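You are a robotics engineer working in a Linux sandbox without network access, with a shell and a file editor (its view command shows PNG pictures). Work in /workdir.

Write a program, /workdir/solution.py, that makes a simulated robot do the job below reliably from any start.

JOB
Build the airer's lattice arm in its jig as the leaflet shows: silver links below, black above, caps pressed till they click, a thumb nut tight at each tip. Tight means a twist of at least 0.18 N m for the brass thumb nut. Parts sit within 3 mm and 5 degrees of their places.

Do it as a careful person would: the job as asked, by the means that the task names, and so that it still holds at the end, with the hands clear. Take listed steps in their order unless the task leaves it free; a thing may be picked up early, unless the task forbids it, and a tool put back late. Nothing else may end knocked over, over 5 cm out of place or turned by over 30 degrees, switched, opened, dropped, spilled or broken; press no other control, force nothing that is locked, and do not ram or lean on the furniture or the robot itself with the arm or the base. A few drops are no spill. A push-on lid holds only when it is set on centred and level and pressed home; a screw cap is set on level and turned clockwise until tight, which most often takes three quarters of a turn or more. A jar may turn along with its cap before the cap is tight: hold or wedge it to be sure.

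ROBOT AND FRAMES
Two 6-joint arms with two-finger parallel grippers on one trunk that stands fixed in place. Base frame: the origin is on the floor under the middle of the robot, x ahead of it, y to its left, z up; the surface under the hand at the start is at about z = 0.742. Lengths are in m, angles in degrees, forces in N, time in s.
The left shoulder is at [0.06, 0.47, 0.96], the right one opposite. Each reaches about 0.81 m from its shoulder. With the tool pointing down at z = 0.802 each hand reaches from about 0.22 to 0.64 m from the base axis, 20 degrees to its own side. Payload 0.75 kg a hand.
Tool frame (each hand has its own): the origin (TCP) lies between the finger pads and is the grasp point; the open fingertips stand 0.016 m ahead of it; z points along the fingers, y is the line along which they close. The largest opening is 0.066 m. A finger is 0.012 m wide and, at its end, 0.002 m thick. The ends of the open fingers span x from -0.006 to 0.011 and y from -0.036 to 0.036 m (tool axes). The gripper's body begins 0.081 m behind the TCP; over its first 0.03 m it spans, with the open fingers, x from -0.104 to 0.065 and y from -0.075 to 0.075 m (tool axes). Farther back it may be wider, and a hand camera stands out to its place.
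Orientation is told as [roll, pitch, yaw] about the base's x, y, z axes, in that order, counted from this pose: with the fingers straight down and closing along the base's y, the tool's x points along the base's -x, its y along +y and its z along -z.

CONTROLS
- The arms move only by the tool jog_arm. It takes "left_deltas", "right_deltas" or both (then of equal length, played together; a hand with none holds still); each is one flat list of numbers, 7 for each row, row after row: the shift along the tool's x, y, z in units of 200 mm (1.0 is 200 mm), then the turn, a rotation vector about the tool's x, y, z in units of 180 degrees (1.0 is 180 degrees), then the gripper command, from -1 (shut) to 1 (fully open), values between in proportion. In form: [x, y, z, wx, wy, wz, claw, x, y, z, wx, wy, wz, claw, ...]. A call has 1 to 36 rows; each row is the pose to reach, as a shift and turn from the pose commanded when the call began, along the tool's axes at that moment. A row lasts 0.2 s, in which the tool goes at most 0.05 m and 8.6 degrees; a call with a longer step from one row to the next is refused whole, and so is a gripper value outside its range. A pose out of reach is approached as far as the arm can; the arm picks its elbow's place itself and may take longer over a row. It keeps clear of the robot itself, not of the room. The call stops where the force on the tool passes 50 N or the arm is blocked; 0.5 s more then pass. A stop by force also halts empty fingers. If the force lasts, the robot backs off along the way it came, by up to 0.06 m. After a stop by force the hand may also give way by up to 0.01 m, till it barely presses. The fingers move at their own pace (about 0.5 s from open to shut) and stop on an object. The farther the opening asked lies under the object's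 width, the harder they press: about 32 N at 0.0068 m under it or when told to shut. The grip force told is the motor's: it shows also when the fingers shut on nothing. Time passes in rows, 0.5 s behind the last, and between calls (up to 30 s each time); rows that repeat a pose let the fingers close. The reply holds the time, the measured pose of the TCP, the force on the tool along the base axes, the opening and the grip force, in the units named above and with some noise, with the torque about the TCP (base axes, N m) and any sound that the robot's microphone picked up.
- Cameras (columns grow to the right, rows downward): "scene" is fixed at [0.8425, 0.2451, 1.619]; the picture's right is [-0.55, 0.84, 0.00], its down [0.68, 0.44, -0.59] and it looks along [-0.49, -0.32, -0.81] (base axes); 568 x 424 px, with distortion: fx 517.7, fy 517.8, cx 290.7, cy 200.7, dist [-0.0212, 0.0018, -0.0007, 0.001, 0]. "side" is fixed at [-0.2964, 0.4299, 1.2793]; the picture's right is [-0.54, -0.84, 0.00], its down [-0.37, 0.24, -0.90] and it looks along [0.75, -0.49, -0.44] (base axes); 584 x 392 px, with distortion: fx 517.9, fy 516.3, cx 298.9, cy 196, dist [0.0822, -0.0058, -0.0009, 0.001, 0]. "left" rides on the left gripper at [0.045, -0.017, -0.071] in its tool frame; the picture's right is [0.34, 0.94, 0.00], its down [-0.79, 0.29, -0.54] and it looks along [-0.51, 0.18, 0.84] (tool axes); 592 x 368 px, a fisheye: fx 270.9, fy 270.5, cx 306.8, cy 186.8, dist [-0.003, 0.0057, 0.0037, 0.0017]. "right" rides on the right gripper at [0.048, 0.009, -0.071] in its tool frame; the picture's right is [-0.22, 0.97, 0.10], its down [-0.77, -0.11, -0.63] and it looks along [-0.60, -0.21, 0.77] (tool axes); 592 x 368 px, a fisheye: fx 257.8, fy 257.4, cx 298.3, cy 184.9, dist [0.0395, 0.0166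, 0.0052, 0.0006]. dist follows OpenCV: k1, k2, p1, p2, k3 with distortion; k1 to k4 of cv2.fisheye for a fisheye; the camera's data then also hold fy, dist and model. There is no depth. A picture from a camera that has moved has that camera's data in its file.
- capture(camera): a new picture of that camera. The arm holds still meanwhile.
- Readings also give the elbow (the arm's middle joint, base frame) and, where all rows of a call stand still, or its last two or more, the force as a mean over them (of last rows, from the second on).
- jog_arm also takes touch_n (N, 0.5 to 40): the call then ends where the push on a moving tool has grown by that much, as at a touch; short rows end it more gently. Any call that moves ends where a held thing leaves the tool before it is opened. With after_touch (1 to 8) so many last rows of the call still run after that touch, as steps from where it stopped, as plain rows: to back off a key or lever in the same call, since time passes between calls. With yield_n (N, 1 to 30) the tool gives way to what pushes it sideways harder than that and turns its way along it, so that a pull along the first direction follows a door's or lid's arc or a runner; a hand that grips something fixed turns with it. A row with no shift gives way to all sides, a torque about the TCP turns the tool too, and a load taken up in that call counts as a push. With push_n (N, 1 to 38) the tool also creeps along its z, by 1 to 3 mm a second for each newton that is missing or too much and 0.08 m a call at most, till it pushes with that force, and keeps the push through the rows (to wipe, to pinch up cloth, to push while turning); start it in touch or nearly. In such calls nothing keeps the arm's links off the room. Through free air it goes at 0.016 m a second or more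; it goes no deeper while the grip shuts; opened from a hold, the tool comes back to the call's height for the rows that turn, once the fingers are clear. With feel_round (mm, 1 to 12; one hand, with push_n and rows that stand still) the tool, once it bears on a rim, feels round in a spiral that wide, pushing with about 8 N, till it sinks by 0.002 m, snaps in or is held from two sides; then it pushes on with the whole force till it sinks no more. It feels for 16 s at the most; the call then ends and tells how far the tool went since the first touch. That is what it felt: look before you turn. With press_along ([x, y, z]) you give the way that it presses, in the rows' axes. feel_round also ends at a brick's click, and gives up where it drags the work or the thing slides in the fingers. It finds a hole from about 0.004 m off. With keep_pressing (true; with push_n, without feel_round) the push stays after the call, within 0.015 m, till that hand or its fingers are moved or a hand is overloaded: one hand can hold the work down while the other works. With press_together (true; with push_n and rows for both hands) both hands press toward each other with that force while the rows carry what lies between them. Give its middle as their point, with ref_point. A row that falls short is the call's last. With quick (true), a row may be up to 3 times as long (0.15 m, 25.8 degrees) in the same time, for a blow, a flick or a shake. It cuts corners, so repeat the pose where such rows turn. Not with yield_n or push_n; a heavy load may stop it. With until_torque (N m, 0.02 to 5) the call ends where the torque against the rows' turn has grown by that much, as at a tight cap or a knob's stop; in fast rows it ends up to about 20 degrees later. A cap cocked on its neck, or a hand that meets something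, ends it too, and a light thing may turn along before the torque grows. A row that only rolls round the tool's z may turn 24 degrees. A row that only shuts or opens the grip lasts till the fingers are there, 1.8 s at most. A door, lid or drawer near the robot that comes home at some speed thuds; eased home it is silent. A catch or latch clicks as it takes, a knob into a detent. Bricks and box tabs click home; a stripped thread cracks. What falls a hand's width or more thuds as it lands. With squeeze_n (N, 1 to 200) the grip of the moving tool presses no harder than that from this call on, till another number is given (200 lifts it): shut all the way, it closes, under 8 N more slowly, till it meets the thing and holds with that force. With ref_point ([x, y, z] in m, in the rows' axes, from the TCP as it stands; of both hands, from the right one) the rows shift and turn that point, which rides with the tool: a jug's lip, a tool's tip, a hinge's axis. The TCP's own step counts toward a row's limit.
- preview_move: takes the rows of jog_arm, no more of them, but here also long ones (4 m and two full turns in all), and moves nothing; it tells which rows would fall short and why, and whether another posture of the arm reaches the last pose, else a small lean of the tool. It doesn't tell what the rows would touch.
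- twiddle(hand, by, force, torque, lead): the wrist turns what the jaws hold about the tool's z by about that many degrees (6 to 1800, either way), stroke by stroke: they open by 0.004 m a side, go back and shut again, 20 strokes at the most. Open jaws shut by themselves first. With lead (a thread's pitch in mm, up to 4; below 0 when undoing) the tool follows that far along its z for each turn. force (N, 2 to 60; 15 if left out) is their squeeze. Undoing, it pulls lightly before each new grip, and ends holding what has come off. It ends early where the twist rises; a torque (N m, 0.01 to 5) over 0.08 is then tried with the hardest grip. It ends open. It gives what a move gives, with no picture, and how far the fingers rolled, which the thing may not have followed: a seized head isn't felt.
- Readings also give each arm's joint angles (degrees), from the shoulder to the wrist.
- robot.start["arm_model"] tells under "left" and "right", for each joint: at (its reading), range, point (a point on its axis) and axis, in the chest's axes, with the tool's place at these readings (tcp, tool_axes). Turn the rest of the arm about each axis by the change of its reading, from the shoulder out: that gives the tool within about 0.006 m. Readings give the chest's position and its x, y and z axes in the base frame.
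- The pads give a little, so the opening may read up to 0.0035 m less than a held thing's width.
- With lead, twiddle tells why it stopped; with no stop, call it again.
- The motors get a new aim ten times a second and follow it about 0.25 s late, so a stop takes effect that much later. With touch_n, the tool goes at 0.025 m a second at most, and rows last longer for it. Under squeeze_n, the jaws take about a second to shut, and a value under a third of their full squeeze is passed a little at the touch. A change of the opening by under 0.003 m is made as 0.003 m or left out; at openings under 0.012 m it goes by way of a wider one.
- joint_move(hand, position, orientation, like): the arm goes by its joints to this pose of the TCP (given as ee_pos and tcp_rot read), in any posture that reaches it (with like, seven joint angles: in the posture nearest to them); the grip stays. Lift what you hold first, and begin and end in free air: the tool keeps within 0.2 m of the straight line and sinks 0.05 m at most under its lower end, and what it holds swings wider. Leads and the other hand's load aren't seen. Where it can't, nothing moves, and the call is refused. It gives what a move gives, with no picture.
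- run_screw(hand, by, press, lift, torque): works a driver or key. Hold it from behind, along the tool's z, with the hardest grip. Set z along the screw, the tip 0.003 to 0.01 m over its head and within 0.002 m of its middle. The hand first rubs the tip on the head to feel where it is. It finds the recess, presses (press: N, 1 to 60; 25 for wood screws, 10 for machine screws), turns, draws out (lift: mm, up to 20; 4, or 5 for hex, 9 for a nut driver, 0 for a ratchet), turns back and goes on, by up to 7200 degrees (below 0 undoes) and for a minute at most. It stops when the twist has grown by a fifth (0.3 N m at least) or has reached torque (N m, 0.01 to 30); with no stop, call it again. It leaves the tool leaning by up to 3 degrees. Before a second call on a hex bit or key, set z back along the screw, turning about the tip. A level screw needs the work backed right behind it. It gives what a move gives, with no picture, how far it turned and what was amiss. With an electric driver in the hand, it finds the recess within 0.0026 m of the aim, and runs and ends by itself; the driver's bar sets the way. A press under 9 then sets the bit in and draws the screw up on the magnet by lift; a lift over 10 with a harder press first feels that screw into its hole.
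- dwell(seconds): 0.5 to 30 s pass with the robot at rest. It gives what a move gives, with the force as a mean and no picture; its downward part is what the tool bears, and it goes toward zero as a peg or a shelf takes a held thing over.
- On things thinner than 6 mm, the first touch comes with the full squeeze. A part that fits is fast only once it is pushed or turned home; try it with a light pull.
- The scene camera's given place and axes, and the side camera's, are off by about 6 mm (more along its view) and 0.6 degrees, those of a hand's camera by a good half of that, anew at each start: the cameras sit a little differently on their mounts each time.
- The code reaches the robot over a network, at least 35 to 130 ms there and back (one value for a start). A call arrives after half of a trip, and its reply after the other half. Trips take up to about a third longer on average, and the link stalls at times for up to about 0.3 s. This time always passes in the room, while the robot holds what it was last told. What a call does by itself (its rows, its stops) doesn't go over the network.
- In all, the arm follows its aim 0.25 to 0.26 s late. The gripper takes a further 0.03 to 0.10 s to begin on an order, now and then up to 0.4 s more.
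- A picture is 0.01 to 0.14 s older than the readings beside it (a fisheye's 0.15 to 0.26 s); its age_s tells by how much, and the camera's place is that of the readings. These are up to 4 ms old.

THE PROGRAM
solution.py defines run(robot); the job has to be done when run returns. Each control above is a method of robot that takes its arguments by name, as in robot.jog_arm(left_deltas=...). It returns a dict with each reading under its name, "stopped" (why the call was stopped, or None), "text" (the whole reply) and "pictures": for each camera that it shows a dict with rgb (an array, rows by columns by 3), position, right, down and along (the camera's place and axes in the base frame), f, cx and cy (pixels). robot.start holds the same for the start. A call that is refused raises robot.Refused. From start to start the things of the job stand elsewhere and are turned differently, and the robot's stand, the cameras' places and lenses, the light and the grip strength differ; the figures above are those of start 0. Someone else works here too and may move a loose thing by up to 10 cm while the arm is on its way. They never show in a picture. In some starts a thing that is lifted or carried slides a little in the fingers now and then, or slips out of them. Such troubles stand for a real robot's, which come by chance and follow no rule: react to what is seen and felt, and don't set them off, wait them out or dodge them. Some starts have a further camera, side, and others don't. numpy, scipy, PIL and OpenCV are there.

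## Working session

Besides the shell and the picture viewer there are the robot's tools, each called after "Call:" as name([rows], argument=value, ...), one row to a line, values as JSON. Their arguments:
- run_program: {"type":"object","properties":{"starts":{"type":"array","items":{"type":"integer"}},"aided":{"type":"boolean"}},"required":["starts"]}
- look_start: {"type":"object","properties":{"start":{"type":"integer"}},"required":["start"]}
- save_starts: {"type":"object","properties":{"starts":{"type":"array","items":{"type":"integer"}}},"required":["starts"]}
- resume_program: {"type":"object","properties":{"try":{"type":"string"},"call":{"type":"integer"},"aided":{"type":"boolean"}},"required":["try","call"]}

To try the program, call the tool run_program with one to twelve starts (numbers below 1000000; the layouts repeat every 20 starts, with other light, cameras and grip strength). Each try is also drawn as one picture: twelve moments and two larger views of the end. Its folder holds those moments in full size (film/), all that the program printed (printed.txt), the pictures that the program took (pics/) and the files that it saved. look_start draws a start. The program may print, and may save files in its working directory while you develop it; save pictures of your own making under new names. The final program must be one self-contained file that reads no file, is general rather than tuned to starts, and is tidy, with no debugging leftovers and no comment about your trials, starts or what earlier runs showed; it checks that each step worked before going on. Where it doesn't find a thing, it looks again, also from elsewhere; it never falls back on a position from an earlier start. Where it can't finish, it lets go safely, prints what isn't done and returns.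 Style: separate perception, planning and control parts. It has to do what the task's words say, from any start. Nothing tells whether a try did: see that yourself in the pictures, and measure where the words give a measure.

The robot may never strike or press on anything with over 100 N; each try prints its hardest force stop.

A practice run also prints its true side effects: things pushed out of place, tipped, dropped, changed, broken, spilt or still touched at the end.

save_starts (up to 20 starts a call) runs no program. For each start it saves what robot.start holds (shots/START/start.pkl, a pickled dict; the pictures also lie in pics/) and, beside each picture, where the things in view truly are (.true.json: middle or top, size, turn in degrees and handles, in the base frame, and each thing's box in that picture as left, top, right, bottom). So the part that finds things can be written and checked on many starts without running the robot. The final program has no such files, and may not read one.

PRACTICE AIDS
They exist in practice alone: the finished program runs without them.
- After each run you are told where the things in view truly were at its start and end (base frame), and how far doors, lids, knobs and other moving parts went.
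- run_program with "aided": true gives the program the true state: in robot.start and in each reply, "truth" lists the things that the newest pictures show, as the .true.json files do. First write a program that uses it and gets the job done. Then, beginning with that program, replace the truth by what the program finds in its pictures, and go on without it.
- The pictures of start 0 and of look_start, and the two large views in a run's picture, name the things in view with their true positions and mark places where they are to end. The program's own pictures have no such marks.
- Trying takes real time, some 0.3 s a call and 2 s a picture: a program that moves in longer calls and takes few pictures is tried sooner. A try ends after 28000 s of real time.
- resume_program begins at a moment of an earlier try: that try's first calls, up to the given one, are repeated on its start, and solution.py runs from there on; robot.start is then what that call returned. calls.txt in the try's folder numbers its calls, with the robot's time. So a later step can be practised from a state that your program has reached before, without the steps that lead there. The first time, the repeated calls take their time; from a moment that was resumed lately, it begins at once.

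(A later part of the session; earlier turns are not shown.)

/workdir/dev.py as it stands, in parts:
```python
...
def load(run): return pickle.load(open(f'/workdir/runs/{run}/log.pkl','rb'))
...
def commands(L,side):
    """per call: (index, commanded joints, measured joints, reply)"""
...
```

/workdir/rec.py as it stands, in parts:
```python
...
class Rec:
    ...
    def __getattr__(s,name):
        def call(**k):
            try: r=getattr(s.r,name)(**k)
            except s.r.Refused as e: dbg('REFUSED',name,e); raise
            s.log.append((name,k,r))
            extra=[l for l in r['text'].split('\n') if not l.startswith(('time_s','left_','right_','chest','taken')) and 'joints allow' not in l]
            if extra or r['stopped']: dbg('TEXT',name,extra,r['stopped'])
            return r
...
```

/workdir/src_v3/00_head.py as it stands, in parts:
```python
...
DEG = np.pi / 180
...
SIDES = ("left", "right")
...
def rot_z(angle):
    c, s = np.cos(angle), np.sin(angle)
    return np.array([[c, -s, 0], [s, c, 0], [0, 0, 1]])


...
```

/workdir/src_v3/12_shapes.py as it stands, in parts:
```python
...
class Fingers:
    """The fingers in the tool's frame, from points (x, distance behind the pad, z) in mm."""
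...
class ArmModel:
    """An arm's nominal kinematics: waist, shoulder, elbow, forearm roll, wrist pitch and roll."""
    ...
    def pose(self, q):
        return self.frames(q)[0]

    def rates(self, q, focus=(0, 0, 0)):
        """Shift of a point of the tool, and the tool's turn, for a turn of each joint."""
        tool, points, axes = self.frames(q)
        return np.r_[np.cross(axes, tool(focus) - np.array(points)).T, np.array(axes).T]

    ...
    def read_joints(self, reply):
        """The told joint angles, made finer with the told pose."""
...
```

```bash
cd /workdir && ls runs | tail -15; R=$(ls -d runs/020*14* | head -1); echo $R; grep -E "PLAN|TROUBLE|TEXT|left |press" $R/dev.txt | grep -v "look left" | awk -F'[][]' '$2>=440 && $2<=760' | cut -c1-200
```

```text
018_start12
018_start15
019_start0
020_start10
020_start11
020_start12
020_start13
020_start14
020_start15
020_start16
020_start35
020_start6
020_start7
020_start8
020_start9
runs/020_start14
[451] left 2.2 entry 10.4
[452]   press 2 [ 0.01 -0.11  0.01] [-2.9  2.   4.5]
[453]   press 6 [ 0.36 -0.37  0.04] [-3.7  2.5  7.1]
[454]   press 10 [ 0.44 -0.51  0.15] [-2.6  1.5 12. ]
[455]   press 14 [ 1.03 -0.94  0.21] [ 1.1 -1.6 14.8]
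[456]   press 18 [ 1.09 -1.28  0.26] [ 9.7 -6.3 21.6]
[457]   press 22 [ 1.09 -1.28  0.26] [ 5.7 -4.4 22.1]
[458] TEXT jog_arm ['heard: snap'] None
[458]   press 26 [ 1.75 -1.5   1.38] [13.1 -9.5 27.3]
[462] === PLAN cap left 0.4 lean 0 [ 3.5  0.  18.1] True (-155.7 88.5 -6.2 y-45.0 t0.0) (-46.2 110.3 20.9 y45.0 t0.0)
[500] left 0.6 entry 10.3
[501]   press 2 [-0.   -0.09  0.09] [-0.8  1.5  7. ]
[502]   press 6 [ 0.07 -0.24  0.02] [-1.9  2.3  9.1]
[503]   press 10 [ 0.11 -0.26  0.53] [ 3.5 -3.5 16.5]
[504]   press 14 [ 0.25 -0.41  0.45] [ 3.7 -3.3 17.3]
[505] TEXT jog_arm ['heard: snap'] None
[505]   press 18 [ 0.16 -0.91  1.45] [-1.7  1.2 17.4]
[509] === PLAN cap left 2.1 lean 10 [ 1.2   0.   19.31] True (-168.4 53.8 -17.3 y-0.0 t0.0) (0.4 55.8 20.9 y-45.0 t0.0)
[546] left 0.5 entry 10.3
[547]   press 2 [-0.01  0.07  0.08] [-1.2 -0.1  5.4]
[548]   press 6 [ 0.48 -0.55  0.07] [ 0.2  0.7 11.5]
[549]   press 10 [ 0.64 -0.69 -0.05] [ 2.9 -3.2 12.9]
[550]   press 14 [ 0.49 -0.81  0.2 ] [ 8.9 -7.9 17.7]
[551]   press 18 [ 0.48 -0.89  0.12] [ 5.9 -6.7 18.2]
[552]   press 22 [ 0.55 -0.95  0.13] [ 9.  -9.9 21. ]
[553] TEXT jog_arm ['heard: snap'] None
[553]   press 26 [ 0.82 -1.27  1.03] [ 12.2 -12.5  19.2]
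[557] === PLAN cap right 4.4 lean 30 [-4.16  0.   20.18] True (-90.8 24.9 -6.1 y60.0 t0.0) (46.9 0.1 20.9 y45.0 t0.0)
[588] left 1.1 entry 10.3
[589]   press 2 [0.27 0.38 0.01] [-4.7 -5.4  4. ]
[590]   press 6 [0.39 0.98 0.13] [ 0.  -0.2  8.8]
[591]   press 10 [1.09 1.59 0.16] [ 7.   6.2 14.2]
[592]   press 14 [1.48 2.18 0.22] [ 5.   5.9 14.5]
[593]   press 18 [1.79 2.61 0.53] [11.8 12.3 18.2]
[594]   press 22 [2.21 3.2  0.65] [14.  13.4 21.9]
[595] TEXT jog_arm ['heard: pop'] None
[595]   press 26 [3.53 4.76 1.34] [12.5 14.9 28.1]
[596]   press 30 [4.03 5.56 1.24] [10.4 12.5 28.6]
[597] TEXT jog_arm ['stops so far: 1, the hardest at 50 N', 'stopped in row 1 (right hand): the force on the tool passed its limit at 50 N (the readings are from after the stop); the commanded pose is
[597] !!! TROUBLE the right hand was stopped: stopped in row 1 (right hand): the force on the tool passed its limit at 50 N (the readings are from after the stop); the commanded pose is now the measur
[598] TEXT jog_arm ['stops so far: 1, the hardest at 50 N'] None
[599] TEXT jog_arm ['stops so far: 1, the hardest at 50 N'] None
[600] TEXT jog_arm ['stops so far: 1, the hardest at 50 N'] None
[601] TEXT jog_arm ['stops so far: 1, the hardest at 50 N'] None
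[602] TEXT joint_move ['stops so far: 1, the hardest at 50 N'] None
[603] TEXT jog_arm ['stops so far: 1, the hardest at 50 N'] None
[604] TEXT jog_arm ['stops so far: 1, the hardest at 50 N'] None
[606] TEXT jog_arm ['stops so far: 1, the hardest at 50 N'] None
[608] TEXT jog_arm ['stops so far: 1, the hardest at 50 N'] None
[609] TEXT jog_arm ['stops so far: 1, the hardest at 50 N'] None
[611] TEXT jog_arm ['stops so far: 1, the hardest at 50 N'] None
[612] TEXT jog_arm ['stops so far: 1, the hardest at 50 N'] None
[614] TEXT jog_arm ['stops so far: 1, the hardest at 50 N'] None
[615] TEXT jog_arm ['stops so far: 1, the hardest at 50 N'] None
[617] TEXT jog_arm ['stops so far: 1, the hardest at 50 N'] None
[618] TEXT jog_arm ['stops so far: 1, the hardest at 50 N'] None
[620] TEXT jog_arm ['stops so far: 1, the hardest at 50 N'] None
[621] TEXT jog_arm ['stops so far: 1, the hardest at 50 N'] None
[623] TEXT jog_arm ['stops so far: 1, the hardest at 50 N'] None
[624] TEXT jog_arm ['stops so far: 1, the hardest at 50 N'] None
[626] TEXT jog_arm ['stops so far: 1, the hardest at 50 N'] None
[627] TEXT jog_arm ['stops so far: 1, the hardest at 50 N'] None
[629] TEXT jog_arm ['stops so far: 1, the hardest at 50 N'] None
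[630] TEXT jog_arm ['stops so far: 1, the hardest at 50 N'] None
[632] TEXT jog_arm ['stops so far: 1, the hardest at 50 N'] None
[633] TEXT jog_arm ['stops so far: 1, the hardest at 50 N'] None
[635] TEXT jog_arm ['stops so far: 1, the hardest at 50 N'] None
[636] TEXT jog_arm ['stops so far: 1, the hardest at 50 N'] None
[638] TEXT jog_arm ['stops so far: 1, the hardest at 50 N'] None
[639] TEXT jog_arm ['stops so far: 1, the hardest at 50 N'] None
[640] === PLAN cap right 4.6 lean 30 [-4.16  0.   20.18] True (-182.4 3.9 -17.8 y63.7 t0.0) (46.9 0.1 20.9 y60.0 t0.0)
[641] TEXT jog_arm ['stops so far: 1, the hardest at 50 N'] None
[642] TEXT jog_arm ['stops so far: 1, the hardest at 50 N'] None
[644] TEXT jog_arm ['stops so far: 1, the hardest at 50 N'] None
[645] TEXT jog_arm ['stops so far: 1, the hardest at 50 N'] None
[647] TEXT jog_arm ['stops so far: 1, the hardest at 50 N'] None
[648] TEXT jog_arm ['stops so far: 1, the hardest at 50 N'] None
[649] TEXT jog_arm ['stops so far: 1, the hardest at 50 N'] None
[650] TEXT jog_arm ['stops so far: 1, the hardest at 50 N'] None
[651] TEXT jog_arm ['stops so far: 1, the hardest at 50 N'] None
[653] TEXT jog_arm ['stops so far: 1, the hardest at 50 N'] None
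[654] TEXT jog_arm ['stops so far: 1, the hardest at 50 N'] None
[655] TEXT jog_arm ['stops so far: 1, the hardest at 50 N'] None
[657] TEXT jog_arm ['stops so far: 1, the hardest at 50 N'] None
[658] TEXT jog_arm ['stops so far: 1, the hardest at 50 N'] None
[659] TEXT jog_arm ['stops so far: 1, the hardest at 50 N'] None
[660] TEXT jog_arm ['stops so far: 1, the hardest at 50 N'] None
[661] TEXT jog_arm ['stops so far: 1, the hardest at 50 N'] None
[662] TEXT jog_arm ['stops so far: 1, the hardest at 50 N'] None
[663] TEXT jog_arm ['stops so far: 1, the hardest at 50 N'] None
[664] TEXT jog_arm ['stops so far: 1, the hardest at 50 N'] None
[664] left 13.6 entry 10.3
[665] TEXT jog_arm ['stops so far: 1, the hardest at 50 N'] None
[667] TEXT jog_arm ['stops so far: 1, the hardest at 50 N'] None
[668] TEXT jog_arm ['stops so far: 1, the hardest at 50 N'] None
[669] TEXT jog_arm ['stops so far: 1, the hardest at 50 N'] None
[670] TEXT jog_arm ['stops so far: 1, the hardest at 50 N'] None
[671] TEXT jog_arm ['stops so far: 1, the hardest at 50 N'] None
[672] TEXT jog_arm ['stops so far: 1, the hardest at 50 N'] None
[673] TEXT jog_arm ['stops so far: 1, the hardest at 50 N'] None
[674] TEXT jog_arm ['stops so far: 1, the hardest at 50 N'] None
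[675] TEXT jog_arm ['stops so far: 1, the hardest at 50 N'] None
[676] TEXT jog_arm ['stops so far: 1, the hardest at 50 N'] None
[677] TEXT jog_arm ['stops so far: 1, the hardest at 50 N'] None
[678] TEXT jog_arm ['stops so far: 1, the hardest at 50 N'] None
[679] TEXT jog_arm ['stops so far: 1, the hardest at 50 N'] None
[679] left 13.4 entry 10.3
[680] TEXT jog_arm ['stops so far: 1, the hardest at 50 N'] None
[682] TEXT jog_arm ['stops so far: 1, the hardest at 50 N'] None
[683] TEXT jog_arm ['stops so far: 1, the hardest at 50 N'] None
[684] TEXT jog_arm ['stops so far: 1, the hardest at 50 N'] None
[685] TEXT jog_arm ['stops so far: 1, the hardest at 50 N'] None
[686] TEXT jog_arm ['stops so far: 1, the hardest at 50 N'] None
[687] TEXT jog_arm ['stops so far: 1, the hardest at 50 N'] None
[688] TEXT jog_arm ['stops so far: 1, the hardest at 50 N'] None
[689] TEXT jog_arm ['stops so far: 1, the hardest at 50 N'] None
[690] TEXT jog_arm ['stops so far: 1, the hardest at 50 N'] None
[691] TEXT jog_arm ['stops so far: 1, the hardest at 50 N'] None
[692] TEXT jog_arm ['stops so far: 1, the hardest at 50 N'] None
[693] TEXT jog_arm ['stops so far: 1, the hardest at 50 N'] None
[694] TEXT jog_arm ['stops so far: 1, the hardest at 50 N'] None
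[695] TEXT jog_arm ['stops so far: 1, the hardest at 50 N'] None
[696] TEXT jog_arm ['stops so far: 1, the hardest at 50 N'] None
[697] TEXT jog_arm ['stops so far: 1, the hardest at 50 N'] None
[698] TEXT jog_arm ['stops so far: 1, the hardest at 50 N'] None
[699] TEXT jog_arm ['stops so far: 1, the hardest at 50 N'] None
[700] TEXT jog_arm ['stops so far: 1, the hardest at 50 N'] None
[701] TEXT jog_arm ['stops so far: 1, the hardest at 50 N'] None
[701] left 15.0 entry 10.3
[702] TEXT jog_arm ['stops so far: 1, the hardest at 50 N'] None
[704] TEXT jog_arm ['stops so far: 1, the hardest at 50 N'] None
[705] TEXT jog_arm ['stops so far: 1, the hardest at 50 N'] None
[706] TEXT jog_arm ['stops so far: 1, the hardest at 50 N'] None
[707] TEXT jog_arm ['stops so far: 1, the hardest at 50 N'] None
[708] TEXT jog_arm ['stops so far: 1, the hardest at 50 N'] None
[709] TEXT jog_arm ['stops so far: 1, the hardest at 50 N'] None
[710] TEXT jog_arm ['stops so far: 1, the hardest at 50 N'] None
[711] TEXT jog_arm ['stops so far: 1, the hardest at 50 N'] None
[712] TEXT jog_arm ['stops so far: 1, the hardest at 50 N'] None
[713] TEXT jog_arm ['stops so far: 1, the hardest at 50 N'] None
[714] TEXT jog_arm ['stops so far: 1, the hardest at 50 N'] None
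[715] TEXT jog_arm ['stops so far: 1, the hardest at 50 N'] None
[716] TEXT jog_arm ['stops so far: 1, the hardest at 50 N'] None
[717] TEXT jog_arm ['stops so far: 1, the hardest at 50 N'] None
[718] TEXT jog_arm ['stops so far: 1, the hardest at 50 N'] None
[719] TEXT jog_arm ['stops so far: 1, the hardest at 50 N'] None
[720] TEXT jog_arm ['stops so far: 1, the hardest at 50 N'] None
[721] TEXT jog_arm ['stops so far: 1, the hardest at 50 N'] None
[722] TEXT jog_arm ['stops so far: 1, the hardest at 50 N'] None
[723] TEXT jog_arm ['stops so far: 1, the hardest at 50 N'] None
[724] TEXT jog_arm ['stops so far: 1, the hardest at 50 N'] None
[725] TEXT jog_arm ['stops so far: 1, the hardest at 50 N'] None
[725] left 14.6 entry 10.3
[725] !!! TROUBLE the cap did not go down in its place
[726] TEXT jog_arm ['stops so far: 1, the hardest at 50 N'] None
[727] TEXT jog_arm ['stops so far: 1, the hardest at 50 N'] None
[728] TEXT jog_arm ['stops so far: 1, the hardest at 50 N'] None
[729] TEXT jog_arm ['stops so far: 1, the hardest at 50 N'] None
[730] TEXT jog_arm ['stops so far: 1, the hardest at 50 N'] None
[731] TEXT jog_arm ['stops so far: 1, the hardest at 50 N'] None
[732] TEXT jog_arm ['stops so far: 1, the hardest at 50 N'] None
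[733] TEXT jog_arm ['stops so far: 1, the hardest at 50 N'] None
[734] TEXT jog_arm ['stops so far: 1, the hardest at 50 N'] None
[735] TEXT jog_arm ['stops so far: 1, the hardest at 50 N'] None
[736] TEXT jog_arm ['stops so far: 1, the hardest at 50 N'] None
[737] TEXT jog_arm ['stops so far: 1, the hardest at 50 N'] None
[738] TEXT jog_arm ['stops so far: 1, the hardest at 50 N'] None
[740] TEXT jog_arm ['stops so far: 1, the hardest at 50 N'] None
[742] TEXT jog_arm ['stops so far: 1, the hardest at 50 N'] None
[744] TEXT jog_arm ['stops so far: 1, the hardest at 50 N'] None
[745] TEXT jog_arm ['stops so far: 1, the hardest at 50 N'] None
[747] TEXT jog_arm ['stops so far: 1, the hardest at 50 N'] None
[749] TEXT jog_arm ['stops so far: 1, the hardest at 50 N'] None
[751] TEXT jog_arm ['stops so far: 1, the hardest at 50 N'] None
[752] TEXT jog_arm ['stops so far: 1, the hardest at 50 N'] None
[754] TEXT jog_arm ['stops so far: 1, the hardest at 50 N'] None
[756] TEXT jog_arm ['stops so far: 1, the hardest at 50 N'] None
[757] TEXT jog_arm ['stops so far: 1, the hardest at 50 N'] None
[759] TEXT jog_arm ['stops so far: 1, the hardest at 50 N'] None
[760] TEXT jog_arm ['stops so far: 1, the hardest at 50 N'] None
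```

```bash
cd /workdir && sed -i "s/'chest','taken'))/'chest','taken','stops so far'))/" rec.py && sed -i "s/| grep -v -E \"\${4:-settle}\"/| grep -v -E \"TEXT [a-z_]+ \\\\\\\\['stops so far[^']*'\\\\\\\\] None\" | grep -v -E \"\${4:-settle}\"/" lg.sh && cat lg.sh && for f in runs/020*/dev.txt; do sed -i -E "/TEXT [a-z_]+ \['stops so far[^']*'\] None/d" $f; done
cat > t41.py <<'E'
from dev import *
L=load('020_start14')
for side,rng in (('left',range(449,460)),('left',range(544,555)),('right',range(586,597))):
    A,C=commands(L,side)
    for i,c,q,r in C:
        if i in rng:
            W=np.r_[r[side+'_force'],r[side+'_moment']]
            tau=-A.rates(q).T@W
            print(i,'q',q/DEG,'c-q',(c-q)/DEG,'tau',tau,'W',W)
    print()
E
python t41.py
```

```text
#!/bin/bash
# lg.sh RUN FROM TO [exclude-regex]
awk -F'[][]' -v a=$2 -v b=$3 '$2>=a && $2<=b' runs/$1/dev.txt | grep -v -E "TEXT [a-z_]+ \\['stops so far[^']*'\\] None" | grep -v -E "${4:-settle}" | cut -c1-${W:-190}
449 q [-36.59  52.46  55.77   0.81  64.39  -9.09] c-q [-0.06 -0.53  0.03  0.06 -0.7   0.31] tau [ 0.28 -0.86 -3.16  0.14 -2.47  0.06] W [-10.9    7.3    1.9   -0.05  -0.06   0.06]
450 q [-36.6   52.46  55.77   0.88  64.4   -8.96] c-q [-0.02 -0.14 -0.49 -0.09 -0.11  0.13] tau [-0.19 -0.11 -2.32 -0.1  -1.98 -0.01] W [-8.8   6.9   2.5  -0.06 -0.17 -0.01]
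451 q [-36.59  52.56  55.56   0.82  64.56  -9.18] c-q [-0.05 -0.01 -0.28  0.04 -0.64 -0.5 ] tau [ 0.27  0.43 -2.95  0.07 -2.84 -0.02] W [-12.7    8.8    4.7   -0.04  -0.09  -0.02]
452 q [-36.64  52.56  55.57   1.03  64.57  -9.31] c-q [ 0.03 -0.24 -0.03 -0.23 -0.03  0.03] tau [ 0.07  2.19  0.48  0.03 -0.48 -0.01] W [-2.9   2.    4.5  -0.08 -0.07 -0.01]
453 q [-36.6   52.56  55.56   0.89  64.7   -9.25] c-q [-0.02  0.27  0.29 -0.1   0.01 -0.02] tau [ 0.13  3.65  1.1   0.03 -0.51 -0.03] W [-3.7   2.5   7.1  -0.13 -0.15 -0.03]
454 q [-36.59  52.56  55.59   0.9   64.7   -9.2 ] c-q [-0.02  0.78  0.58 -0.12  0.17 -0.07] tau [ 0.19  6.75  3.05  0.07 -0.09  0.01] W [-2.6   1.5  12.   -0.15 -0.14  0.  ]
455 q [-36.58  52.54  55.61   0.88  64.89  -9.24] c-q [-0.03  1.31  0.88 -0.1   0.15 -0.03] tau [0.37 9.15 5.34 0.06 0.95 0.  ] W [ 1.1  -1.6  14.8  -0.12 -0.19  0.  ]
456 q [-36.56  52.49  55.72   0.88  64.83  -9.23] c-q [-0.06  1.88  1.09 -0.12  0.37 -0.04] tau [-0.4  14.37 10.01 -0.12  2.77  0.02] W [ 9.7  -6.3  21.6  -0.04  0.08  0.01]
457 q [-36.56  52.49  55.72   0.88  64.83  -9.23] c-q [-0.06  2.39  1.4  -0.12  0.53 -0.04] tau [ 0.13 14.26  9.18 -0.11  2.2  -0.03] W [ 5.7  -4.4  22.1  -0.09 -0.23 -0.03]
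458 q [-36.57  52.45  56.02   0.88  64.62  -9.24] c-q [-0.04  2.93  1.42 -0.13  0.91 -0.03] tau [-0.03 18.35 13.06 -0.16  3.75 -0.04] W [13.1  -9.5  27.3   0.1   0.07 -0.03]
459 q [-36.6   52.56  55.81   0.81  64.81  -9.24] c-q [-0.   -0.35  0.19  0.04 -0.2  -0.09] tau [ 0.4   0.75 -1.17  0.1  -1.26 -0.03] W [-6.9   4.3   3.   -0.16 -0.23 -0.03]

544 q [-43.06  48.13  64.42  -1.4   56.81   6.85] c-q [-0.04 -0.02 -0.39  0.22 -0.21 -0.32] tau [ 0.58  1.5  -0.69  0.22 -1.19  0.02] W [-5.4   3.7   4.5   0.02  0.1   0.01]
545 q [-43.07  48.29  64.1   -1.34  57.1    8.07] c-q [-0.03 -0.04 -0.09 -0.05 -0.51  0.19] tau [ 0.75  0.49 -2.62  0.22 -2.27  0.03] W [-10.4    8.     4.1   -0.1   -0.11   0.03]
546 q [-43.06  48.29  64.1   -1.35  57.1    8.17] c-q [-0.03  0.24 -0.41  0.01 -0.22  0.35] tau [ 0.2   2.05 -0.09  0.07 -0.96 -0.02] W [-3.8   3.2   5.2   0.1   0.15 -0.03]
547 q [-43.08  48.3   64.09  -1.32  57.08   8.15] c-q [-0.02 -0.02  0.09 -0.03  0.02 -0.17] tau [ 0.52  3.08  1.53  0.17  0.12 -0.  ] W [-1.2  -0.1   5.4  -0.06 -0.06  0.  ]
548 q [-43.07  48.26  64.14  -1.3   57.25   8.16] c-q [-0.03  0.53  0.36 -0.03  0.08 -0.17] tau [-0.39  6.8   3.72 -0.06  0.57  0.02] W [ 0.2   0.7  11.5  -0.15 -0.16  0.02]
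549 q [-43.07  48.23  64.17  -1.3   57.29   8.16] c-q [-0.03  1.06  0.65 -0.02  0.29 -0.17] tau [0.13 8.23 5.51 0.13 1.44 0.05] W [ 2.9  -3.2  12.9  -0.08 -0.1   0.06]
550 q [-43.05  48.19  64.31  -1.31  57.09   8.17] c-q [-0.05  1.59  0.82  0.01  0.75 -0.19] tau [-0.26 12.11  9.31  0.06  3.03  0.04] W [ 8.9  -7.9  17.7  -0.05 -0.03  0.04]
551 q [-43.04  48.18  64.32  -1.31  57.1    8.17] c-q [-0.06  2.13  1.14  0.02  0.95 -0.19] tau [ 0.5  12.22  8.82  0.16  2.75 -0.05] W [ 5.9  -6.7  18.2  -0.2  -0.29 -0.03]
552 q [-43.04  48.17  64.34  -1.31  57.11   8.17] c-q [-0.06  2.63  1.44  0.03  1.2  -0.19] tau [ 0.6  14.44 10.99  0.22  3.64 -0.03] W [ 9.   -9.9  21.   -0.14 -0.23 -0.02]
553 q [-43.03  48.2   64.45  -1.31  57.03   8.18] c-q [-0.06  3.1   1.66  0.03  1.52 -0.19] tau [ 0.41 14.22 11.88  0.23  4.54 -0.02] W [ 12.2  -12.5   19.2   -0.29  -0.31  -0.01]
554 q [-43.04  48.2   64.56  -1.42  56.74   8.25] c-q [-0.02 -0.   -0.03  0.13  0.3  -0.27] tau [ 0.33  7.73  6.8   0.13  2.47 -0.02] W [ 8.3  -8.6  10.6   0.19  0.17 -0.02]

586 q [47.38 54.8  55.68 -4.78 39.48  9.24] c-q [-0.01 -0.45 -0.34 -0.02 -0.19  0.11] tau [ 0.39  0.01 -1.99  0.04 -1.5   0.01] W [-7.1  -8.4   2.3   0.14 -0.11  0.03]
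587 q [47.4  54.89 55.5  -4.89 39.58  9.39] c-q [-0.04 -0.4  -0.25  0.19 -0.34 -0.35] tau [ 0.67  0.37 -1.92  0.04 -1.55 -0.03] W [-7.3  -9.2   3.    0.18 -0.07  0.02]
588 q [47.41 55.   55.32 -4.98 39.59  9.43] c-q [-0.02 -0.29 -0.26  0.17 -0.24 -0.24] tau [ 0.7   1.36 -1.75  0.02 -1.78 -0.07] W [ -8.7  -10.6    5.1    0.11  -0.01  -0.04]
589 q [47.4  54.99 55.29 -4.97 39.79  9.43] c-q [-0.01 -0.33  0.06  0.08  0.04 -0.19] tau [ 0.18  1.73 -0.28  0.05 -0.66  0.02] W [-4.7  -5.4   4.    0.13 -0.12  0.03]
590 q [47.41 54.98 55.27 -5.1  40.    9.62] c-q [-0.02  0.26  0.48  0.24  0.5  -0.39] tau [0.09 6.02 3.54 0.14 1.07 0.  ] W [ 0.   -0.2   8.8   0.15 -0.18  0.  ]
591 q [47.45 54.96 55.2  -5.21 40.41  9.68] c-q [-0.06  0.86  0.94  0.39  0.74 -0.45] tau [ 0.53 10.98  8.15  0.34  3.17  0.  ] W [ 7.    6.2  14.2   0.12 -0.14  0.  ]
592 q [47.45 54.92 55.22 -5.2  40.63  9.63] c-q [-0.06  1.48  1.31  0.41  1.19 -0.4 ] tau [-0.33 11.15  8.05  0.16  3.16  0.01] W [ 5.    5.9  14.5   0.3  -0.27  0.04]
593 q [47.45 54.9  55.29 -5.2  40.7   9.4 ] c-q [-0.06  2.09  1.63  0.44  1.78 -0.16] tau [ 0.01 15.09 12.12  0.32  5.21 -0.  ] W [11.8  12.3  18.2   0.37 -0.32  0.04]
594 q [47.39 54.86 55.31 -4.89 40.92  9.15] c-q [0.01 2.74 2.01 0.17 2.19 0.09] tau [ 0.53 17.97 14.25  0.47  6.06  0.01] W [14.   13.4  21.9   0.44 -0.39  0.06]
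595 q [47.4  54.81 55.35 -4.92 41.53  9.21] c-q [-0.01  3.37  2.38  0.22  2.23  0.03] tau [-0.83 22.03 16.59  0.24  6.67 -0.02] W [12.5  14.9  28.1   0.46 -0.38  0.03]
596 q [47.44 54.8  55.23 -5.1  42.    9.39] c-q [-0.05  4.02  2.89  0.43  2.35 -0.14] tau [-0.78 21.94 15.96  0.34  6.23  0.04] W [10.4  12.5  28.6   0.48 -0.5   0.07]
```

```bash
cd /workdir; grep -l -i -E "stiff|lstsq" t*.py e*.py
```

```text
t7.py
explib.py
```

```bash
cd /workdir && cat > t42.py <<'E'
from dev import *
import re
P=[]
for run in sorted(glob.glob('runs/020_*'))+sorted(glob.glob('runs/018_*')):
    run=run[5:]
    lines=open(f'runs/{run}/dev.txt').read().split('\n')
    pr=[(int(m.group(1)),int(m.group(2))) for l in lines if (m:=re.match(r'\[(\d+)\]\s+press (\d+)',l))]
    if not pr: continue
    L=load(run); C={s:commands(L,s) for s in SIDES}; D={s:{i:(c,q,r) for i,c,q,r in C[s][1]} for s in SIDES}
    for i,f in pr:
        side='left' if 'left_deltas' in L[i][1] else 'right'
        if i not in D[side]: continue
        if f==2: P.append(dict(run=run,side=side,A=C[side][0].__dict__,rows=[],q0=C[side][0].read_joints(L[i-1][2])))
        c,q,r=D[side][i]; P[-1]['rows'].append((i,f,c,q,np.r_[r[side+'_force'],r[side+'_moment']],'snap' in r['text']))
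pickle.dump(P,open('presses.pkl','wb'))
E
time python t42.py; cat > t43.py <<'E'
from dev import *
P=pickle.load(open('presses.pkl','rb'))
out=[]
for p in P:
    A=ArmModel.__new__(ArmModel); A.__dict__=p['A']; p['A']=A
    i,f,c,q,W,s=p['rows'][-1]; q0=p['q0']; rad=rot_z(q0[0])
    d=rad.T@(A.pose(q)(Fingers.PAD)-A.pose(q0)(Fingers.PAD))
    z=rad.T@A.pose(q0).R[:,2]
    out.append((round(np.arcsin(z[0])/DEG),p['run'],i,p['side'],f,s,'lean',round(np.arcsin(z[1])/DEG),d*1e3,(q-q0)/DEG,rad.T@W[:3]))
for o in sorted(out,key=lambda o:o[0]): print(*o)
print(A.__dict__)
E
python t43.py | cut -c1-170
```

```text
Traceback (most recent call last):
  File "/workdir/t42.py", line 13, in <module>
    if f==2: P.append(dict(run=run,side=side,A=C[side][0].__dict__,rows=[],q0=C[side][0].read_joints(L[i-1][2])))
                                                                              ~~~~~~~~~~~~~~~~~~~~~~^^^^^^^^^^^
  File "/workdir/src/12_shapes.py", line 394, in read_joints
    q = np.delete(reply[self.side + "_joint angles"], 2) * DEG * self.signs
                  ~~~~~^^^^^^^^^^^^^^^^^^^^^^^^^^^^^
KeyError: 'left_joint angles'

real	0m5.411s
user	0m4.251s
sys	0m1.228s
Traceback (most recent call last):
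  File "/workdir/t43.py", line 2, in <module>
    P=pickle.load(open('presses.pkl','rb'))
                  ~~~~^^^^^^^^^^^^^^^^^^^^
FileNotFoundError: [Errno 2] No such file or directory: 'presses.pkl'
```

```bash
cd /workdir && sed -i "s/read_joints(L\[i-1\]\[2\])/read_joints(L[i-1 if L[i-1][0]!='capture' else i-2][2])/" t42.py && python t42.py && python t43.py | cut -c1-170
```

```text
-4 020_start7 669 left 22 True lean 7 [-0.38  0.54 -1.18] [ 0.03 -0.28  0.78  0.11 -0.83  0.07] [-3.05  1.33 23.5 ]
-4 018_start11 795 right 22 True lean -5 [-0.77 -0.39 -0.76] [-0.02 -0.13  0.4  -0.06 -0.35 -0.09] [ 5.41 -0.8  20.7 ]
-3 020_start10 661 left 18 True lean -3 [-0.65  0.52 -0.84] [ 0.03 -0.01  0.2   0.07 -0.15  0.01] [ 2.45  0.7  19.1 ]
-3 020_start11 1312 right 26 True lean -5 [-0.81 -0.59 -1.49] [-0.09 -0.22  0.72  0.05 -0.77  0.07] [10.37  0.49 30.7 ]
-3 020_start11 1381 right 26 True lean -5 [-1.14 -0.36 -0.96] [-0.11 -0.23  0.62  0.16 -0.55  0.03] [ 8.29 -0.4  29.5 ]
-3 020_start11 1421 right 22 True lean -5 [-0.54 -0.25 -0.91] [-0.11 -0.11  0.4   0.2  -0.42 -0.13] [ 5.11 -1.44 22.2 ]
-3 020_start14 505 left 18 True lean -3 [-0.69  0.61 -1.46] [ 0.11 -0.17  0.64 -0.13 -0.71  0.1 ] [-2.07 -0.19 17.4 ]
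-3 020_start6 764 right 6 True lean -1 [-0.74 -0.4  -1.54] [-0.02  0.03  0.27 -0.07 -0.26  0.06] [ 6.99  0.88 13.6 ]
-3 020_start8 803 right 18 True lean 1 [-1.53 -0.1  -1.8 ] [-0.03 -0.19  0.74  0.05 -0.59 -0.03] [ 7.53  0.85 23.2 ]
-3 018_start11 847 right 22 True lean -5 [-0.94 -0.38 -0.86] [-0.05 -0.14  0.45 -0.   -0.38  0.09] [ 4.87 -1.6  21.5 ]
-2 020_start7 550 left 10 True lean -2 [-0.61  0.33 -0.98] [ 0.04  0.02  0.2  -0.   -0.21  0.02] [ 4.98  0.33 14.3 ]
-2 020_start7 592 left 10 True lean -4 [-0.46  0.31 -0.67] [ 0.03 -0.07  0.27  0.01 -0.23 -0.08] [ 5.61 -0.71 14.  ]
-2 018_start11 713 right 22 True lean -5 [-0.88 -0.35 -0.62] [-0.12 -0.15  0.4   0.2  -0.31 -0.09] [ 3.41 -0.06 21.3 ]
-1 020_start10 701 left 18 True lean -4 [-0.19  0.07 -0.25] [ 0.02 -0.07  0.19 -0.05 -0.16  0.07] [ 8.06 -0.15 20.3 ]
-1 020_start10 959 right 18 True lean -4 [-0.64 -0.1  -1.85] [-0.07  0.03  0.33  0.14 -0.37 -0.1 ] [12.7   0.08 23.7 ]
-1 020_start15 711 left 22 True lean -1 [-1.03  0.03 -1.23] [ 0.01 -0.14  0.55 -0.02 -0.53 -0.04] [ 6.28 -0.72 20.1 ]
-1 020_start16 555 left 22 True lean 7 [-0.98 -0.38 -1.45] [-0.09 -0.06  0.49  0.18 -0.62 -0.03] [ 7.    0.44 21.9 ]
-1 020_start35 591 left 10 True lean 0 [-0.55  0.25 -0.77] [ 0.05 -0.07  0.31 -0.05 -0.32  0.09] [ 4.17 -0.52 13.5 ]
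-1 020_start6 499 left 10 True lean 6 [-0.18  0.09 -1.04] [-0.01 -0.04  0.31  0.07 -0.43 -0.03] [ 4.87 -0.6  16.6 ]
-1 020_start7 825 right 6 True lean -4 [-1.15 -0.37 -1.35] [-0.04 -0.06  0.4  -0.   -0.23 -0.01] [ 2.44 -0.55 12.6 ]
-1 020_start8 550 left 22 True lean 1 [-1.05  0.03 -1.02] [-0.03 -0.15  0.5   0.1  -0.41  0.01] [10.33 -0.94 22.6 ]
0 020_start16 865 right 22 True lean -2 [-0.95 -0.06 -1.46] [ 0.02  0.03  0.24 -0.09 -0.11  0.03] [ 3.7  -0.09 24.9 ]
0 020_start9 513 left 6 True lean 0 [-0.59 -0.37 -1.  ] [-0.02 -0.    0.22 -0.06 -0.2   0.  ] [ 3.74  0.34 11.4 ]
0 020_start9 814 right 14 True lean -1 [-1.58 -0.09 -1.2 ] [-0.09 -0.01  0.3   0.22 -0.1  -0.31] [ 3.62  0.58 18.6 ]
0 018_start0 499 left 14 True lean -1 [-0.53  0.13 -1.29] [-0.02  0.08  0.11  0.1  -0.11 -0.18] [ 8.73 -0.23 18.6 ]
0 018_start0 1093 right 6 True lean -4 [-1.29 -0.01 -1.19] [ 0.    0.02  0.23 -0.01 -0.07  0.  ] [2.9  0.92 5.6 ]
1 020_start16 692 left 30 True lean 4 [-0.89  0.03 -2.44] [-0.05 -0.02  0.6   0.2  -0.77 -0.2 ] [10.6   0.05 32.3 ]
2 020_start11 1176 left 26 True lean -3 [-0.94 -0.1  -1.4 ] [ 0.04 -0.09  0.46 -0.16 -0.38  0.06] [10.52  0.23 27.7 ]
2 020_start16 508 left 18 True lean -2 [-1.13 -0.25 -1.48] [-0.03  0.04  0.25  0.01 -0.19 -0.01] [ 4.21 -0.66 19.1 ]
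2 020_start16 606 left 26 True lean -2 [-1.19 -0.38 -1.67] [-0.13 -0.05  0.47  0.22 -0.49 -0.07] [13.61  1.8  19.5 ]
2 020_start16 650 left 22 True lean -2 [-0.75 -0.69 -1.66] [-0.09 -0.67  1.69  0.03 -1.72 -0.13] [ 4.63 -1.68 15.2 ]
2 018_start11 558 left 26 True lean -2 [-1.57  0.01 -1.51] [ 0.01 -0.12  0.53 -0.03 -0.29 -0.03] [16.53  1.18 29.1 ]
3 020_start10 614 left 26 True lean -7 [-1.16 -0.26 -1.36] [ 0.01 -0.15  0.58 -0.13 -0.42  0.11] [10.38 -0.68 29.7 ]
3 020_start35 750 right 22 True lean 0 [-1.77 -0.5  -0.81] [-0.03 -0.19  0.53 -0.05 -0.16  0.09] [ 1.84  0.17 23.  ]
4 020_start16 743 left 22 True lean -2 [-0.86 -0.42 -2.04] [-0.05 -0.21  0.82  0.02 -0.75  0.08] [16.32 -0.43 20.8 ]
4 020_start35 633 left 22 True lean 0 [-0.53 -0.21 -1.54] [-0.02  0.16 -0.01 -0.01  0.03 -0.01] [ 4.18 -0.7  25.1 ]
4 020_start35 798 right 22 True lean 2 [-2.1  -0.44 -1.2 ] [-0.04 -0.24  0.7  -0.01 -0.31 -0.07] [15.06 -0.33 23.5 ]
4 020_start6 463 left 6 True lean -3 [-1.18 -0.1  -1.21] [ 0.01 -0.12  0.49 -0.06 -0.3  -0.12] [11.37 -0.14 13.  ]
5 020_start9 736 right 26 True lean -2 [-1.98 -0.42 -1.6 ] [-0.04 -0.25  0.82 -0.01 -0.56 -0.11] [15.75 -0.83 27.9 ]
5 018_start0 997 right 6 True lean -4 [-0.84  0.07 -1.15] [-0.02 -0.07  0.37  0.08 -0.29  0.18] [ 3.32 -0.12 10.  ]
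6 020_start8 588 left 30 True lean 2 [-1.95  0.18 -0.88] [ 0.03 -0.38  0.92 -0.03 -0.41  0.21] [17.61 -0.45 26.7 ]
6 018_start0 950 right 10 True lean -4 [-1.29  0.29 -1.01] [ 0.05 -0.11  0.42 -0.06 -0.18 -0.01] [12.   -0.58 14.2 ]
6 018_start0 1040 right 14 True lean -4 [-1.66  0.08 -1.17] [-0.02  0.12 -0.02  0.1   0.39  0.1 ] [ 5.37  0.35 13.9 ]
6 018_start11 605 right 26 True lean -6 [-2.75 -0.34 -0.84] [-0.08 -0.45  1.03  0.11 -0.37  0.01] [15.74 -0.4  27.2 ]
7 020_start10 879 right 42 True lean -4 [-4.67  0.37 -3.79] [-0.09 -0.3   1.26  0.37 -0.15  0.1 ] [15.94 -1.15 31.1 ]
7 020_start11 1229 right 26 True lean -6 [-2.2  -1.04 -1.09] [-0.11 -0.2   0.59  0.03 -0.1   0.04] [12.52 -0.65 25.5 ]
7 020_start11 1270 right 26 True lean -4 [-2.48 -0.87 -0.44] [-0.12 -0.16  0.36  0.11  0.26 -0.05] [14.08 -0.45 22.6 ]
7 020_start14 458 left 26 True lean 1 [-2.3   0.31 -1.33] [ 0.01 -0.11  0.45  0.06  0.06 -0.06] [16.18  0.18 27.3 ]
7 020_start15 760 left 30 True lean 1 [-2.74 -0.09 -1.1 ] [-0.02 -0.24  0.66  0.04 -0.02 -0.02] [19.85  1.05 22.8 ]
7 020_start6 539 left 14 True lean 1 [-1.17  0.33 -1.07] [ 0.01 -0.05  0.31  0.06 -0.09 -0.01] [ 6.    0.41 13.4 ]
7 020_start6 727 right 10 True lean 2 [-1.21  0.05 -1.37] [ 0.01  0.02  0.22 -0.01 -0.    0.  ] [ 5.2   0.03 14.  ]
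7 018_start11 658 right 22 True lean -4 [-2.35 -0.11 -0.88] [-0.01 -0.28  0.72 -0.02 -0.2   0.21] [16.   -0.65 25.3 ]
8 020_start15 663 left 26 True lean -15 [-2.01  0.33 -1.29] [-0.01 -0.19  0.6   0.09 -0.21  0.08] [15.41 -0.67 22.  ]
8 020_start35 546 left 14 True lean -14 [-1.74  0.04 -1.17] [ 0.07 -0.23  0.71 -0.27 -0.38  0.31] [ 3.51 -1.53 12.7 ]
8 020_start35 709 right 34 True lean 2 [-3.14 -0.48 -1.09] [-0.   -0.23  0.64 -0.14  0.07  0.13] [19.21 -0.66 32.2 ]
8 020_start9 475 left 6 True lean -14 [-0.48  0.32 -0.88] [ 0.06 -0.01  0.2  -0.11 -0.13 -0.12] [ 5.67 -0.35 10.1 ]
8 020_start9 677 right 14 True lean -2 [-1.39 -0.09 -1.52] [-0.01 -0.11  0.51  0.   -0.32 -0.1 ] [ 8.8  -0.45 18.3 ]
9 020_start8 503 left 22 True lean -11 [-2.06  0.06 -1.06] [-0.01 -0.06  0.29  0.08  0.17  0.29] [10.18 -1.35 20.3 ]
9 018_start0 457 left 14 True lean -6 [-2.11  0.02 -1.2 ] [-0.01  0.18 -0.19  0.09  0.71 -0.13] [ 0.23 -1.23 12.3 ]
10 020_start6 634 right 6 True lean 0 [-0.68 -0.01 -1.  ] [-0.01  0.    0.19  0.02 -0.1   0.04] [ 4.27 -0.63  7.5 ]
10 020_start6 693 right 14 True lean 1 [-1.36 -0.04 -1.05] [-0.01  0.07  0.04  0.01  0.26  0.19] [13.01 -0.28 13.  ]
10 020_start9 548 left 14 True lean 0 [-1.76 -0.74 -1.11] [-0.04 -0.14  0.48 -0.11 -0.11  0.06] [ 5.17 -0.13 12.8 ]
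11 020_start10 919 right 26 True lean -3 [-2.8   0.05 -1.76] [-0.08  0.13 -0.02  0.29  0.68 -0.08] [21.13 -0.71 24.4 ]
11 020_start14 553 left 26 True lean -1 [-1.45  0.46 -1.  ] [ 0.03 -0.08  0.35  0.05 -0.07  0.01] [17.45 -0.8  19.2 ]
11 020_start8 711 right 26 True lean 1 [-2.67  0.   -1.59] [ 0.03 -0.07  0.39 -0.11  0.22  0.04] [23.64 -0.65 26.3 ]
11 018_start0 781 left 14 True lean 1 [-1.92 -0.28 -1.29] [-0.02  0.13 -0.07 -0.02  0.52  0.04] [12.23  0.45 13.1 ]
13 018_start11 517 left 30 True lean -14 [-2.19  0.21 -1.56] [ 0.09 -0.19  0.67 -0.28 -0.15  0.32] [31.2  -0.58 27.6 ]
15 020_start8 672 right 22 True lean 0 [-2.67  0.25 -1.59] [ 0.04 -0.14  0.53 -0.06  0.04  0.09] [21.05  0.08 23.9 ]
16 020_start10 816 right 22 True lean -2 [-2.66 -0.04 -1.7 ] [-0.06 -0.02  0.26  0.21  0.38  0.04] [23.97 -1.17 25.3 ]
16 020_start8 761 right 30 True lean 4 [-4.58 -0.05 -1.78] [ 0.03 -0.    0.14 -0.2   1.06  0.32] [18.68  0.2  29.1 ]
17 020_start16 809 right 26 True lean 1 [-3.9  -0.44 -1.11] [-0.03  0.19 -0.41 -0.05  1.51 -0.03] [18.09 -1.61 19.8 ]
17 020_start7 784 right 6 True lean -2 [-0.69 -0.16 -0.87] [-0.02 -0.07  0.31 -0.   -0.22 -0.  ] [ 9.87 -0.74 12.7 ]
18 020_start7 627 left 6 True lean -1 [-0.69  0.09 -0.85] [-0.   -0.05  0.26  0.04 -0.16 -0.01] [ 8.97 -0.47 11.1 ]
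19 020_start10 768 left 34 True lean 1 [-4.36  0.1  -0.7 ] [-0.05 -0.1   0.09  0.19  1.19  0.19] [21.21 -0.22 27.5 ]
19 020_start11 677 left 34 False lean 1 [-5.57  0.45 -3.71] [ 0.06 -0.08  0.65 -0.07  0.64 -0.29] [27.39 -0.08 25.9 ]
19 020_start11 920 left 38 False lean -7 [-8.05  3.02 -5.47] [0.31 0.   0.71 0.09 1.2  0.07] [23.23  2.51 27.5 ]
19 020_start11 1054 left 30 True lean 7 [-3.01  0.04 -2.5 ] [-0.01  0.02  0.33  0.01  0.32 -0.03] [27.35  0.23 25.5 ]
20 020_start9 640 right 6 True lean -2 [-1.39  0.14 -0.55] [-0.02 -0.07  0.17  0.13  0.2  -0.15] [3.69 0.35 5.1 ]
22 020_start7 718 right 10 True lean -5 [-1.66 -0.68 -1.36] [-0.05 -0.05  0.3  -0.05  0.04  0.09] [ 5.21 -0.49 14.8 ]
23 020_start15 808 right 38 False lean 0 [-6.77 -0.82 -1.76] [-0.08 -0.36  0.64  0.02  1.33 -0.02] [35.78  0.39 30.4 ]
23 020_start35 672 right 18 True lean 0 [-2.83 -0.5  -0.62] [ 0.02 -0.07  0.04 -0.27  0.83  0.12] [ 6.29  0.1  19.6 ]
23 018_start0 900 right 10 True lean -4 [-2.03  0.34 -1.4 ] [ 0.01  0.01  0.12  0.13  0.4  -0.06] [ 4.51 -0.71 13.9 ]
25 020_start6 585 right 18 True lean 2 [-3.13 -0.58 -0.64] [-0.1  -0.11  0.08  0.15  0.91 -0.33] [16.55  0.18 13.2 ]
30 020_start14 596 right 30 False lean -3 [-6.81 -0.48 -1.3 ] [ 0.03 -0.2  -0.09 -0.12  2.41 -0.04] [16.24  0.8  28.6 ]
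32 020_start8 635 right 26 True lean 3 [-5.22 -0.19 -1.99] [-0.08 -0.1   0.    0.11  1.75 -0.21] [21.43  0.1  27.2 ]
34 020_start35 847 right 22 True lean -14 [-2.75 -0.04 -1.04] [-0.25 -0.22  0.54 -0.38 -0.59  0.22] [11.98 -2.4  20.7 ]
{'side': 'right', 'signs': array([1., 1., 1., 1., 1., 1.]), 'shoulder': array([ 0.06, -0.47,  0.96]), 'upper': 0.3058297892619357, 'fore': 0.30000374997656276, 'hand': 0.
```

```bash
cd /workdir && cat > t44.py <<'E'
from dev import *
P=pickle.load(open('presses.pkl','rb'))
X=[];Y=[];G=[]
for n,p in enumerate(P):
    A=ArmModel.__new__(ArmModel); A.__dict__=p['A']
    R=[r for r in p['rows']]
    if len(R)<4: continue
    x=np.array([c-q for i,f,c,q,W,s in R]); y=np.array([-A.rates(q).T@W for i,f,c,q,W,s in R])
    X.append(x-x.mean(0)); Y.append(y-y.mean(0)); G+= [(p['run'],p['side'])]*len(R)
X=np.concatenate(X);Y=np.concatenate(Y)
def fit(m):
    x,y=X[m],Y[m]
    return (x*y).sum(0)/(x*x).sum(0),(y*y).sum(0)/(x*y).sum(0)
a,b=fit(np.ones(len(X),bool)); print(a,b,(Y-a*X).std(0),((Y-a*X)/a).std(0)/DEG)
for g in sorted(set(G)):
    m=np.array([k==g for k in G]); print(g,m.sum(),fit(m)[0][[1,2,4]])
print(A.hand)
E
python t44.py; grep -h "wind" runs/020_start6/dev.txt | tail -12; grep -h "wind" runs/020_start9/dev.txt | tail -8
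```

```text
[136.94 211.25 335.39  53.9  157.06   1.63] [3235.23  238.62  448.25  121.06  211.55  168.36] [0.33 1.42 1.77 0.13 0.72 0.03] [0.14 0.39 0.3  0.14 0.26 0.89]
('018_start0', 'left') 12 [236.6  296.92 338.17]
('018_start0', 'right') 4 [253.97 313.13 603.98]
('018_start11', 'left') 15 [238.14 423.54 177.58]
('018_start11', 'right') 31 [230.07 419.95 163.92]
('020_start10', 'left') 26 [223.89 296.1  168.67]
('020_start10', 'right') 29 [153.05 199.63  92.77]
('020_start11', 'left') 34 [211.19 370.97 149.38]
('020_start11', 'right') 34 [238.64 433.39 212.82]
('020_start14', 'left') 19 [243.74 414.39 182.29]
('020_start14', 'right') 8 [269.54 349.34 168.12]
('020_start15', 'left') 21 [179.12 306.25 176.42]
('020_start15', 'right') 10 [212.45 405.42 172.88]
('020_start16', 'left') 38 [174.16 286.31  87.16]
('020_start16', 'right') 13 [256.32 226.41 228.59]
('020_start35', 'left') 10 [259.75 361.42 157.42]
('020_start35', 'right') 32 [174.01 267.29 110.31]
('020_start6', 'left') 4 [242.28 453.85 212.07]
('020_start6', 'right') 9 [196.94 319.73 197.1 ]
('020_start7', 'left') 6 [154.15  89.68  83.38]
('020_start8', 'left') 20 [202.   411.87 194.64]
('020_start8', 'right') 33 [265.3  386.65 173.3 ]
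('020_start9', 'left') 4 [177.98 542.01 147.93]
('020_start9', 'right') 15 [192.99 296.84 160.88]
0.19971527232537825
[1081]   wind 182 0.0 0.3 [-4.8 -2.2  2.3] 22.4
[1082]   wind 196 0.08 0.81 [ 0.1 -0.3  0.9] 22.4
[1083]   wind 210 0.01 0.17 [4.1 2.9 6.2] 22.4
[1084]   wind 224 0.03 0.51 [5.8 4.9 0.5] 22.4
[1085]   wind 238 0.06 0.7 [-1.1 -1.3  4. ] 22.4
[1086]   wind 252 0.02 0.31 [ 8.1  6.  -0.8] 22.4
[1087]   wind 266 0.1 0.41 [-0.1  0.1  0.4] 22.4
[1088]   wind 280 0.07 0.32 [3.6 3.  2.9] 22.4
[1089]   wind 294 0.07 0.65 [ 8.1  6.1 -0.1] 22.4
[1090]   wind 308 0.18 1.03 [ 6.1  4.1 -0.2] 22.4
[1099]   wind 14 0.13 1.23 [-0.3 -0.4  2. ] 21.4
[1100]   wind 28 0.33 1.7 [-0.7 -0.6  0.2] 20.8
[1134]   wind 210 0.07 0.92 [-2.2 -0.9 -0.9] 21.8
[1135]   wind 224 0.05 1.11 [ 1.4  0.9 -0.1] 21.8
[1136]   wind 238 0.0 0.66 [-4.2 -3.6  0.3] 21.8
[1137]   wind 252 0.0 0.25 [-0.7 -0.3  1.1] 21.8
[1138]   wind 266 0.07 0.76 [ 2.9  3.1 -4.1] 21.8
[1139]   wind 280 0.23 1.27 [ 4.3  3.8 -1.5] 21.8
[1140]   wind 285 0.27 1.45 [ 2.8  3.  -2.4] 21.8
[1141]   wind 290 0.34 1.74 [ 4.6  5.1 -1.7] 21.8
```

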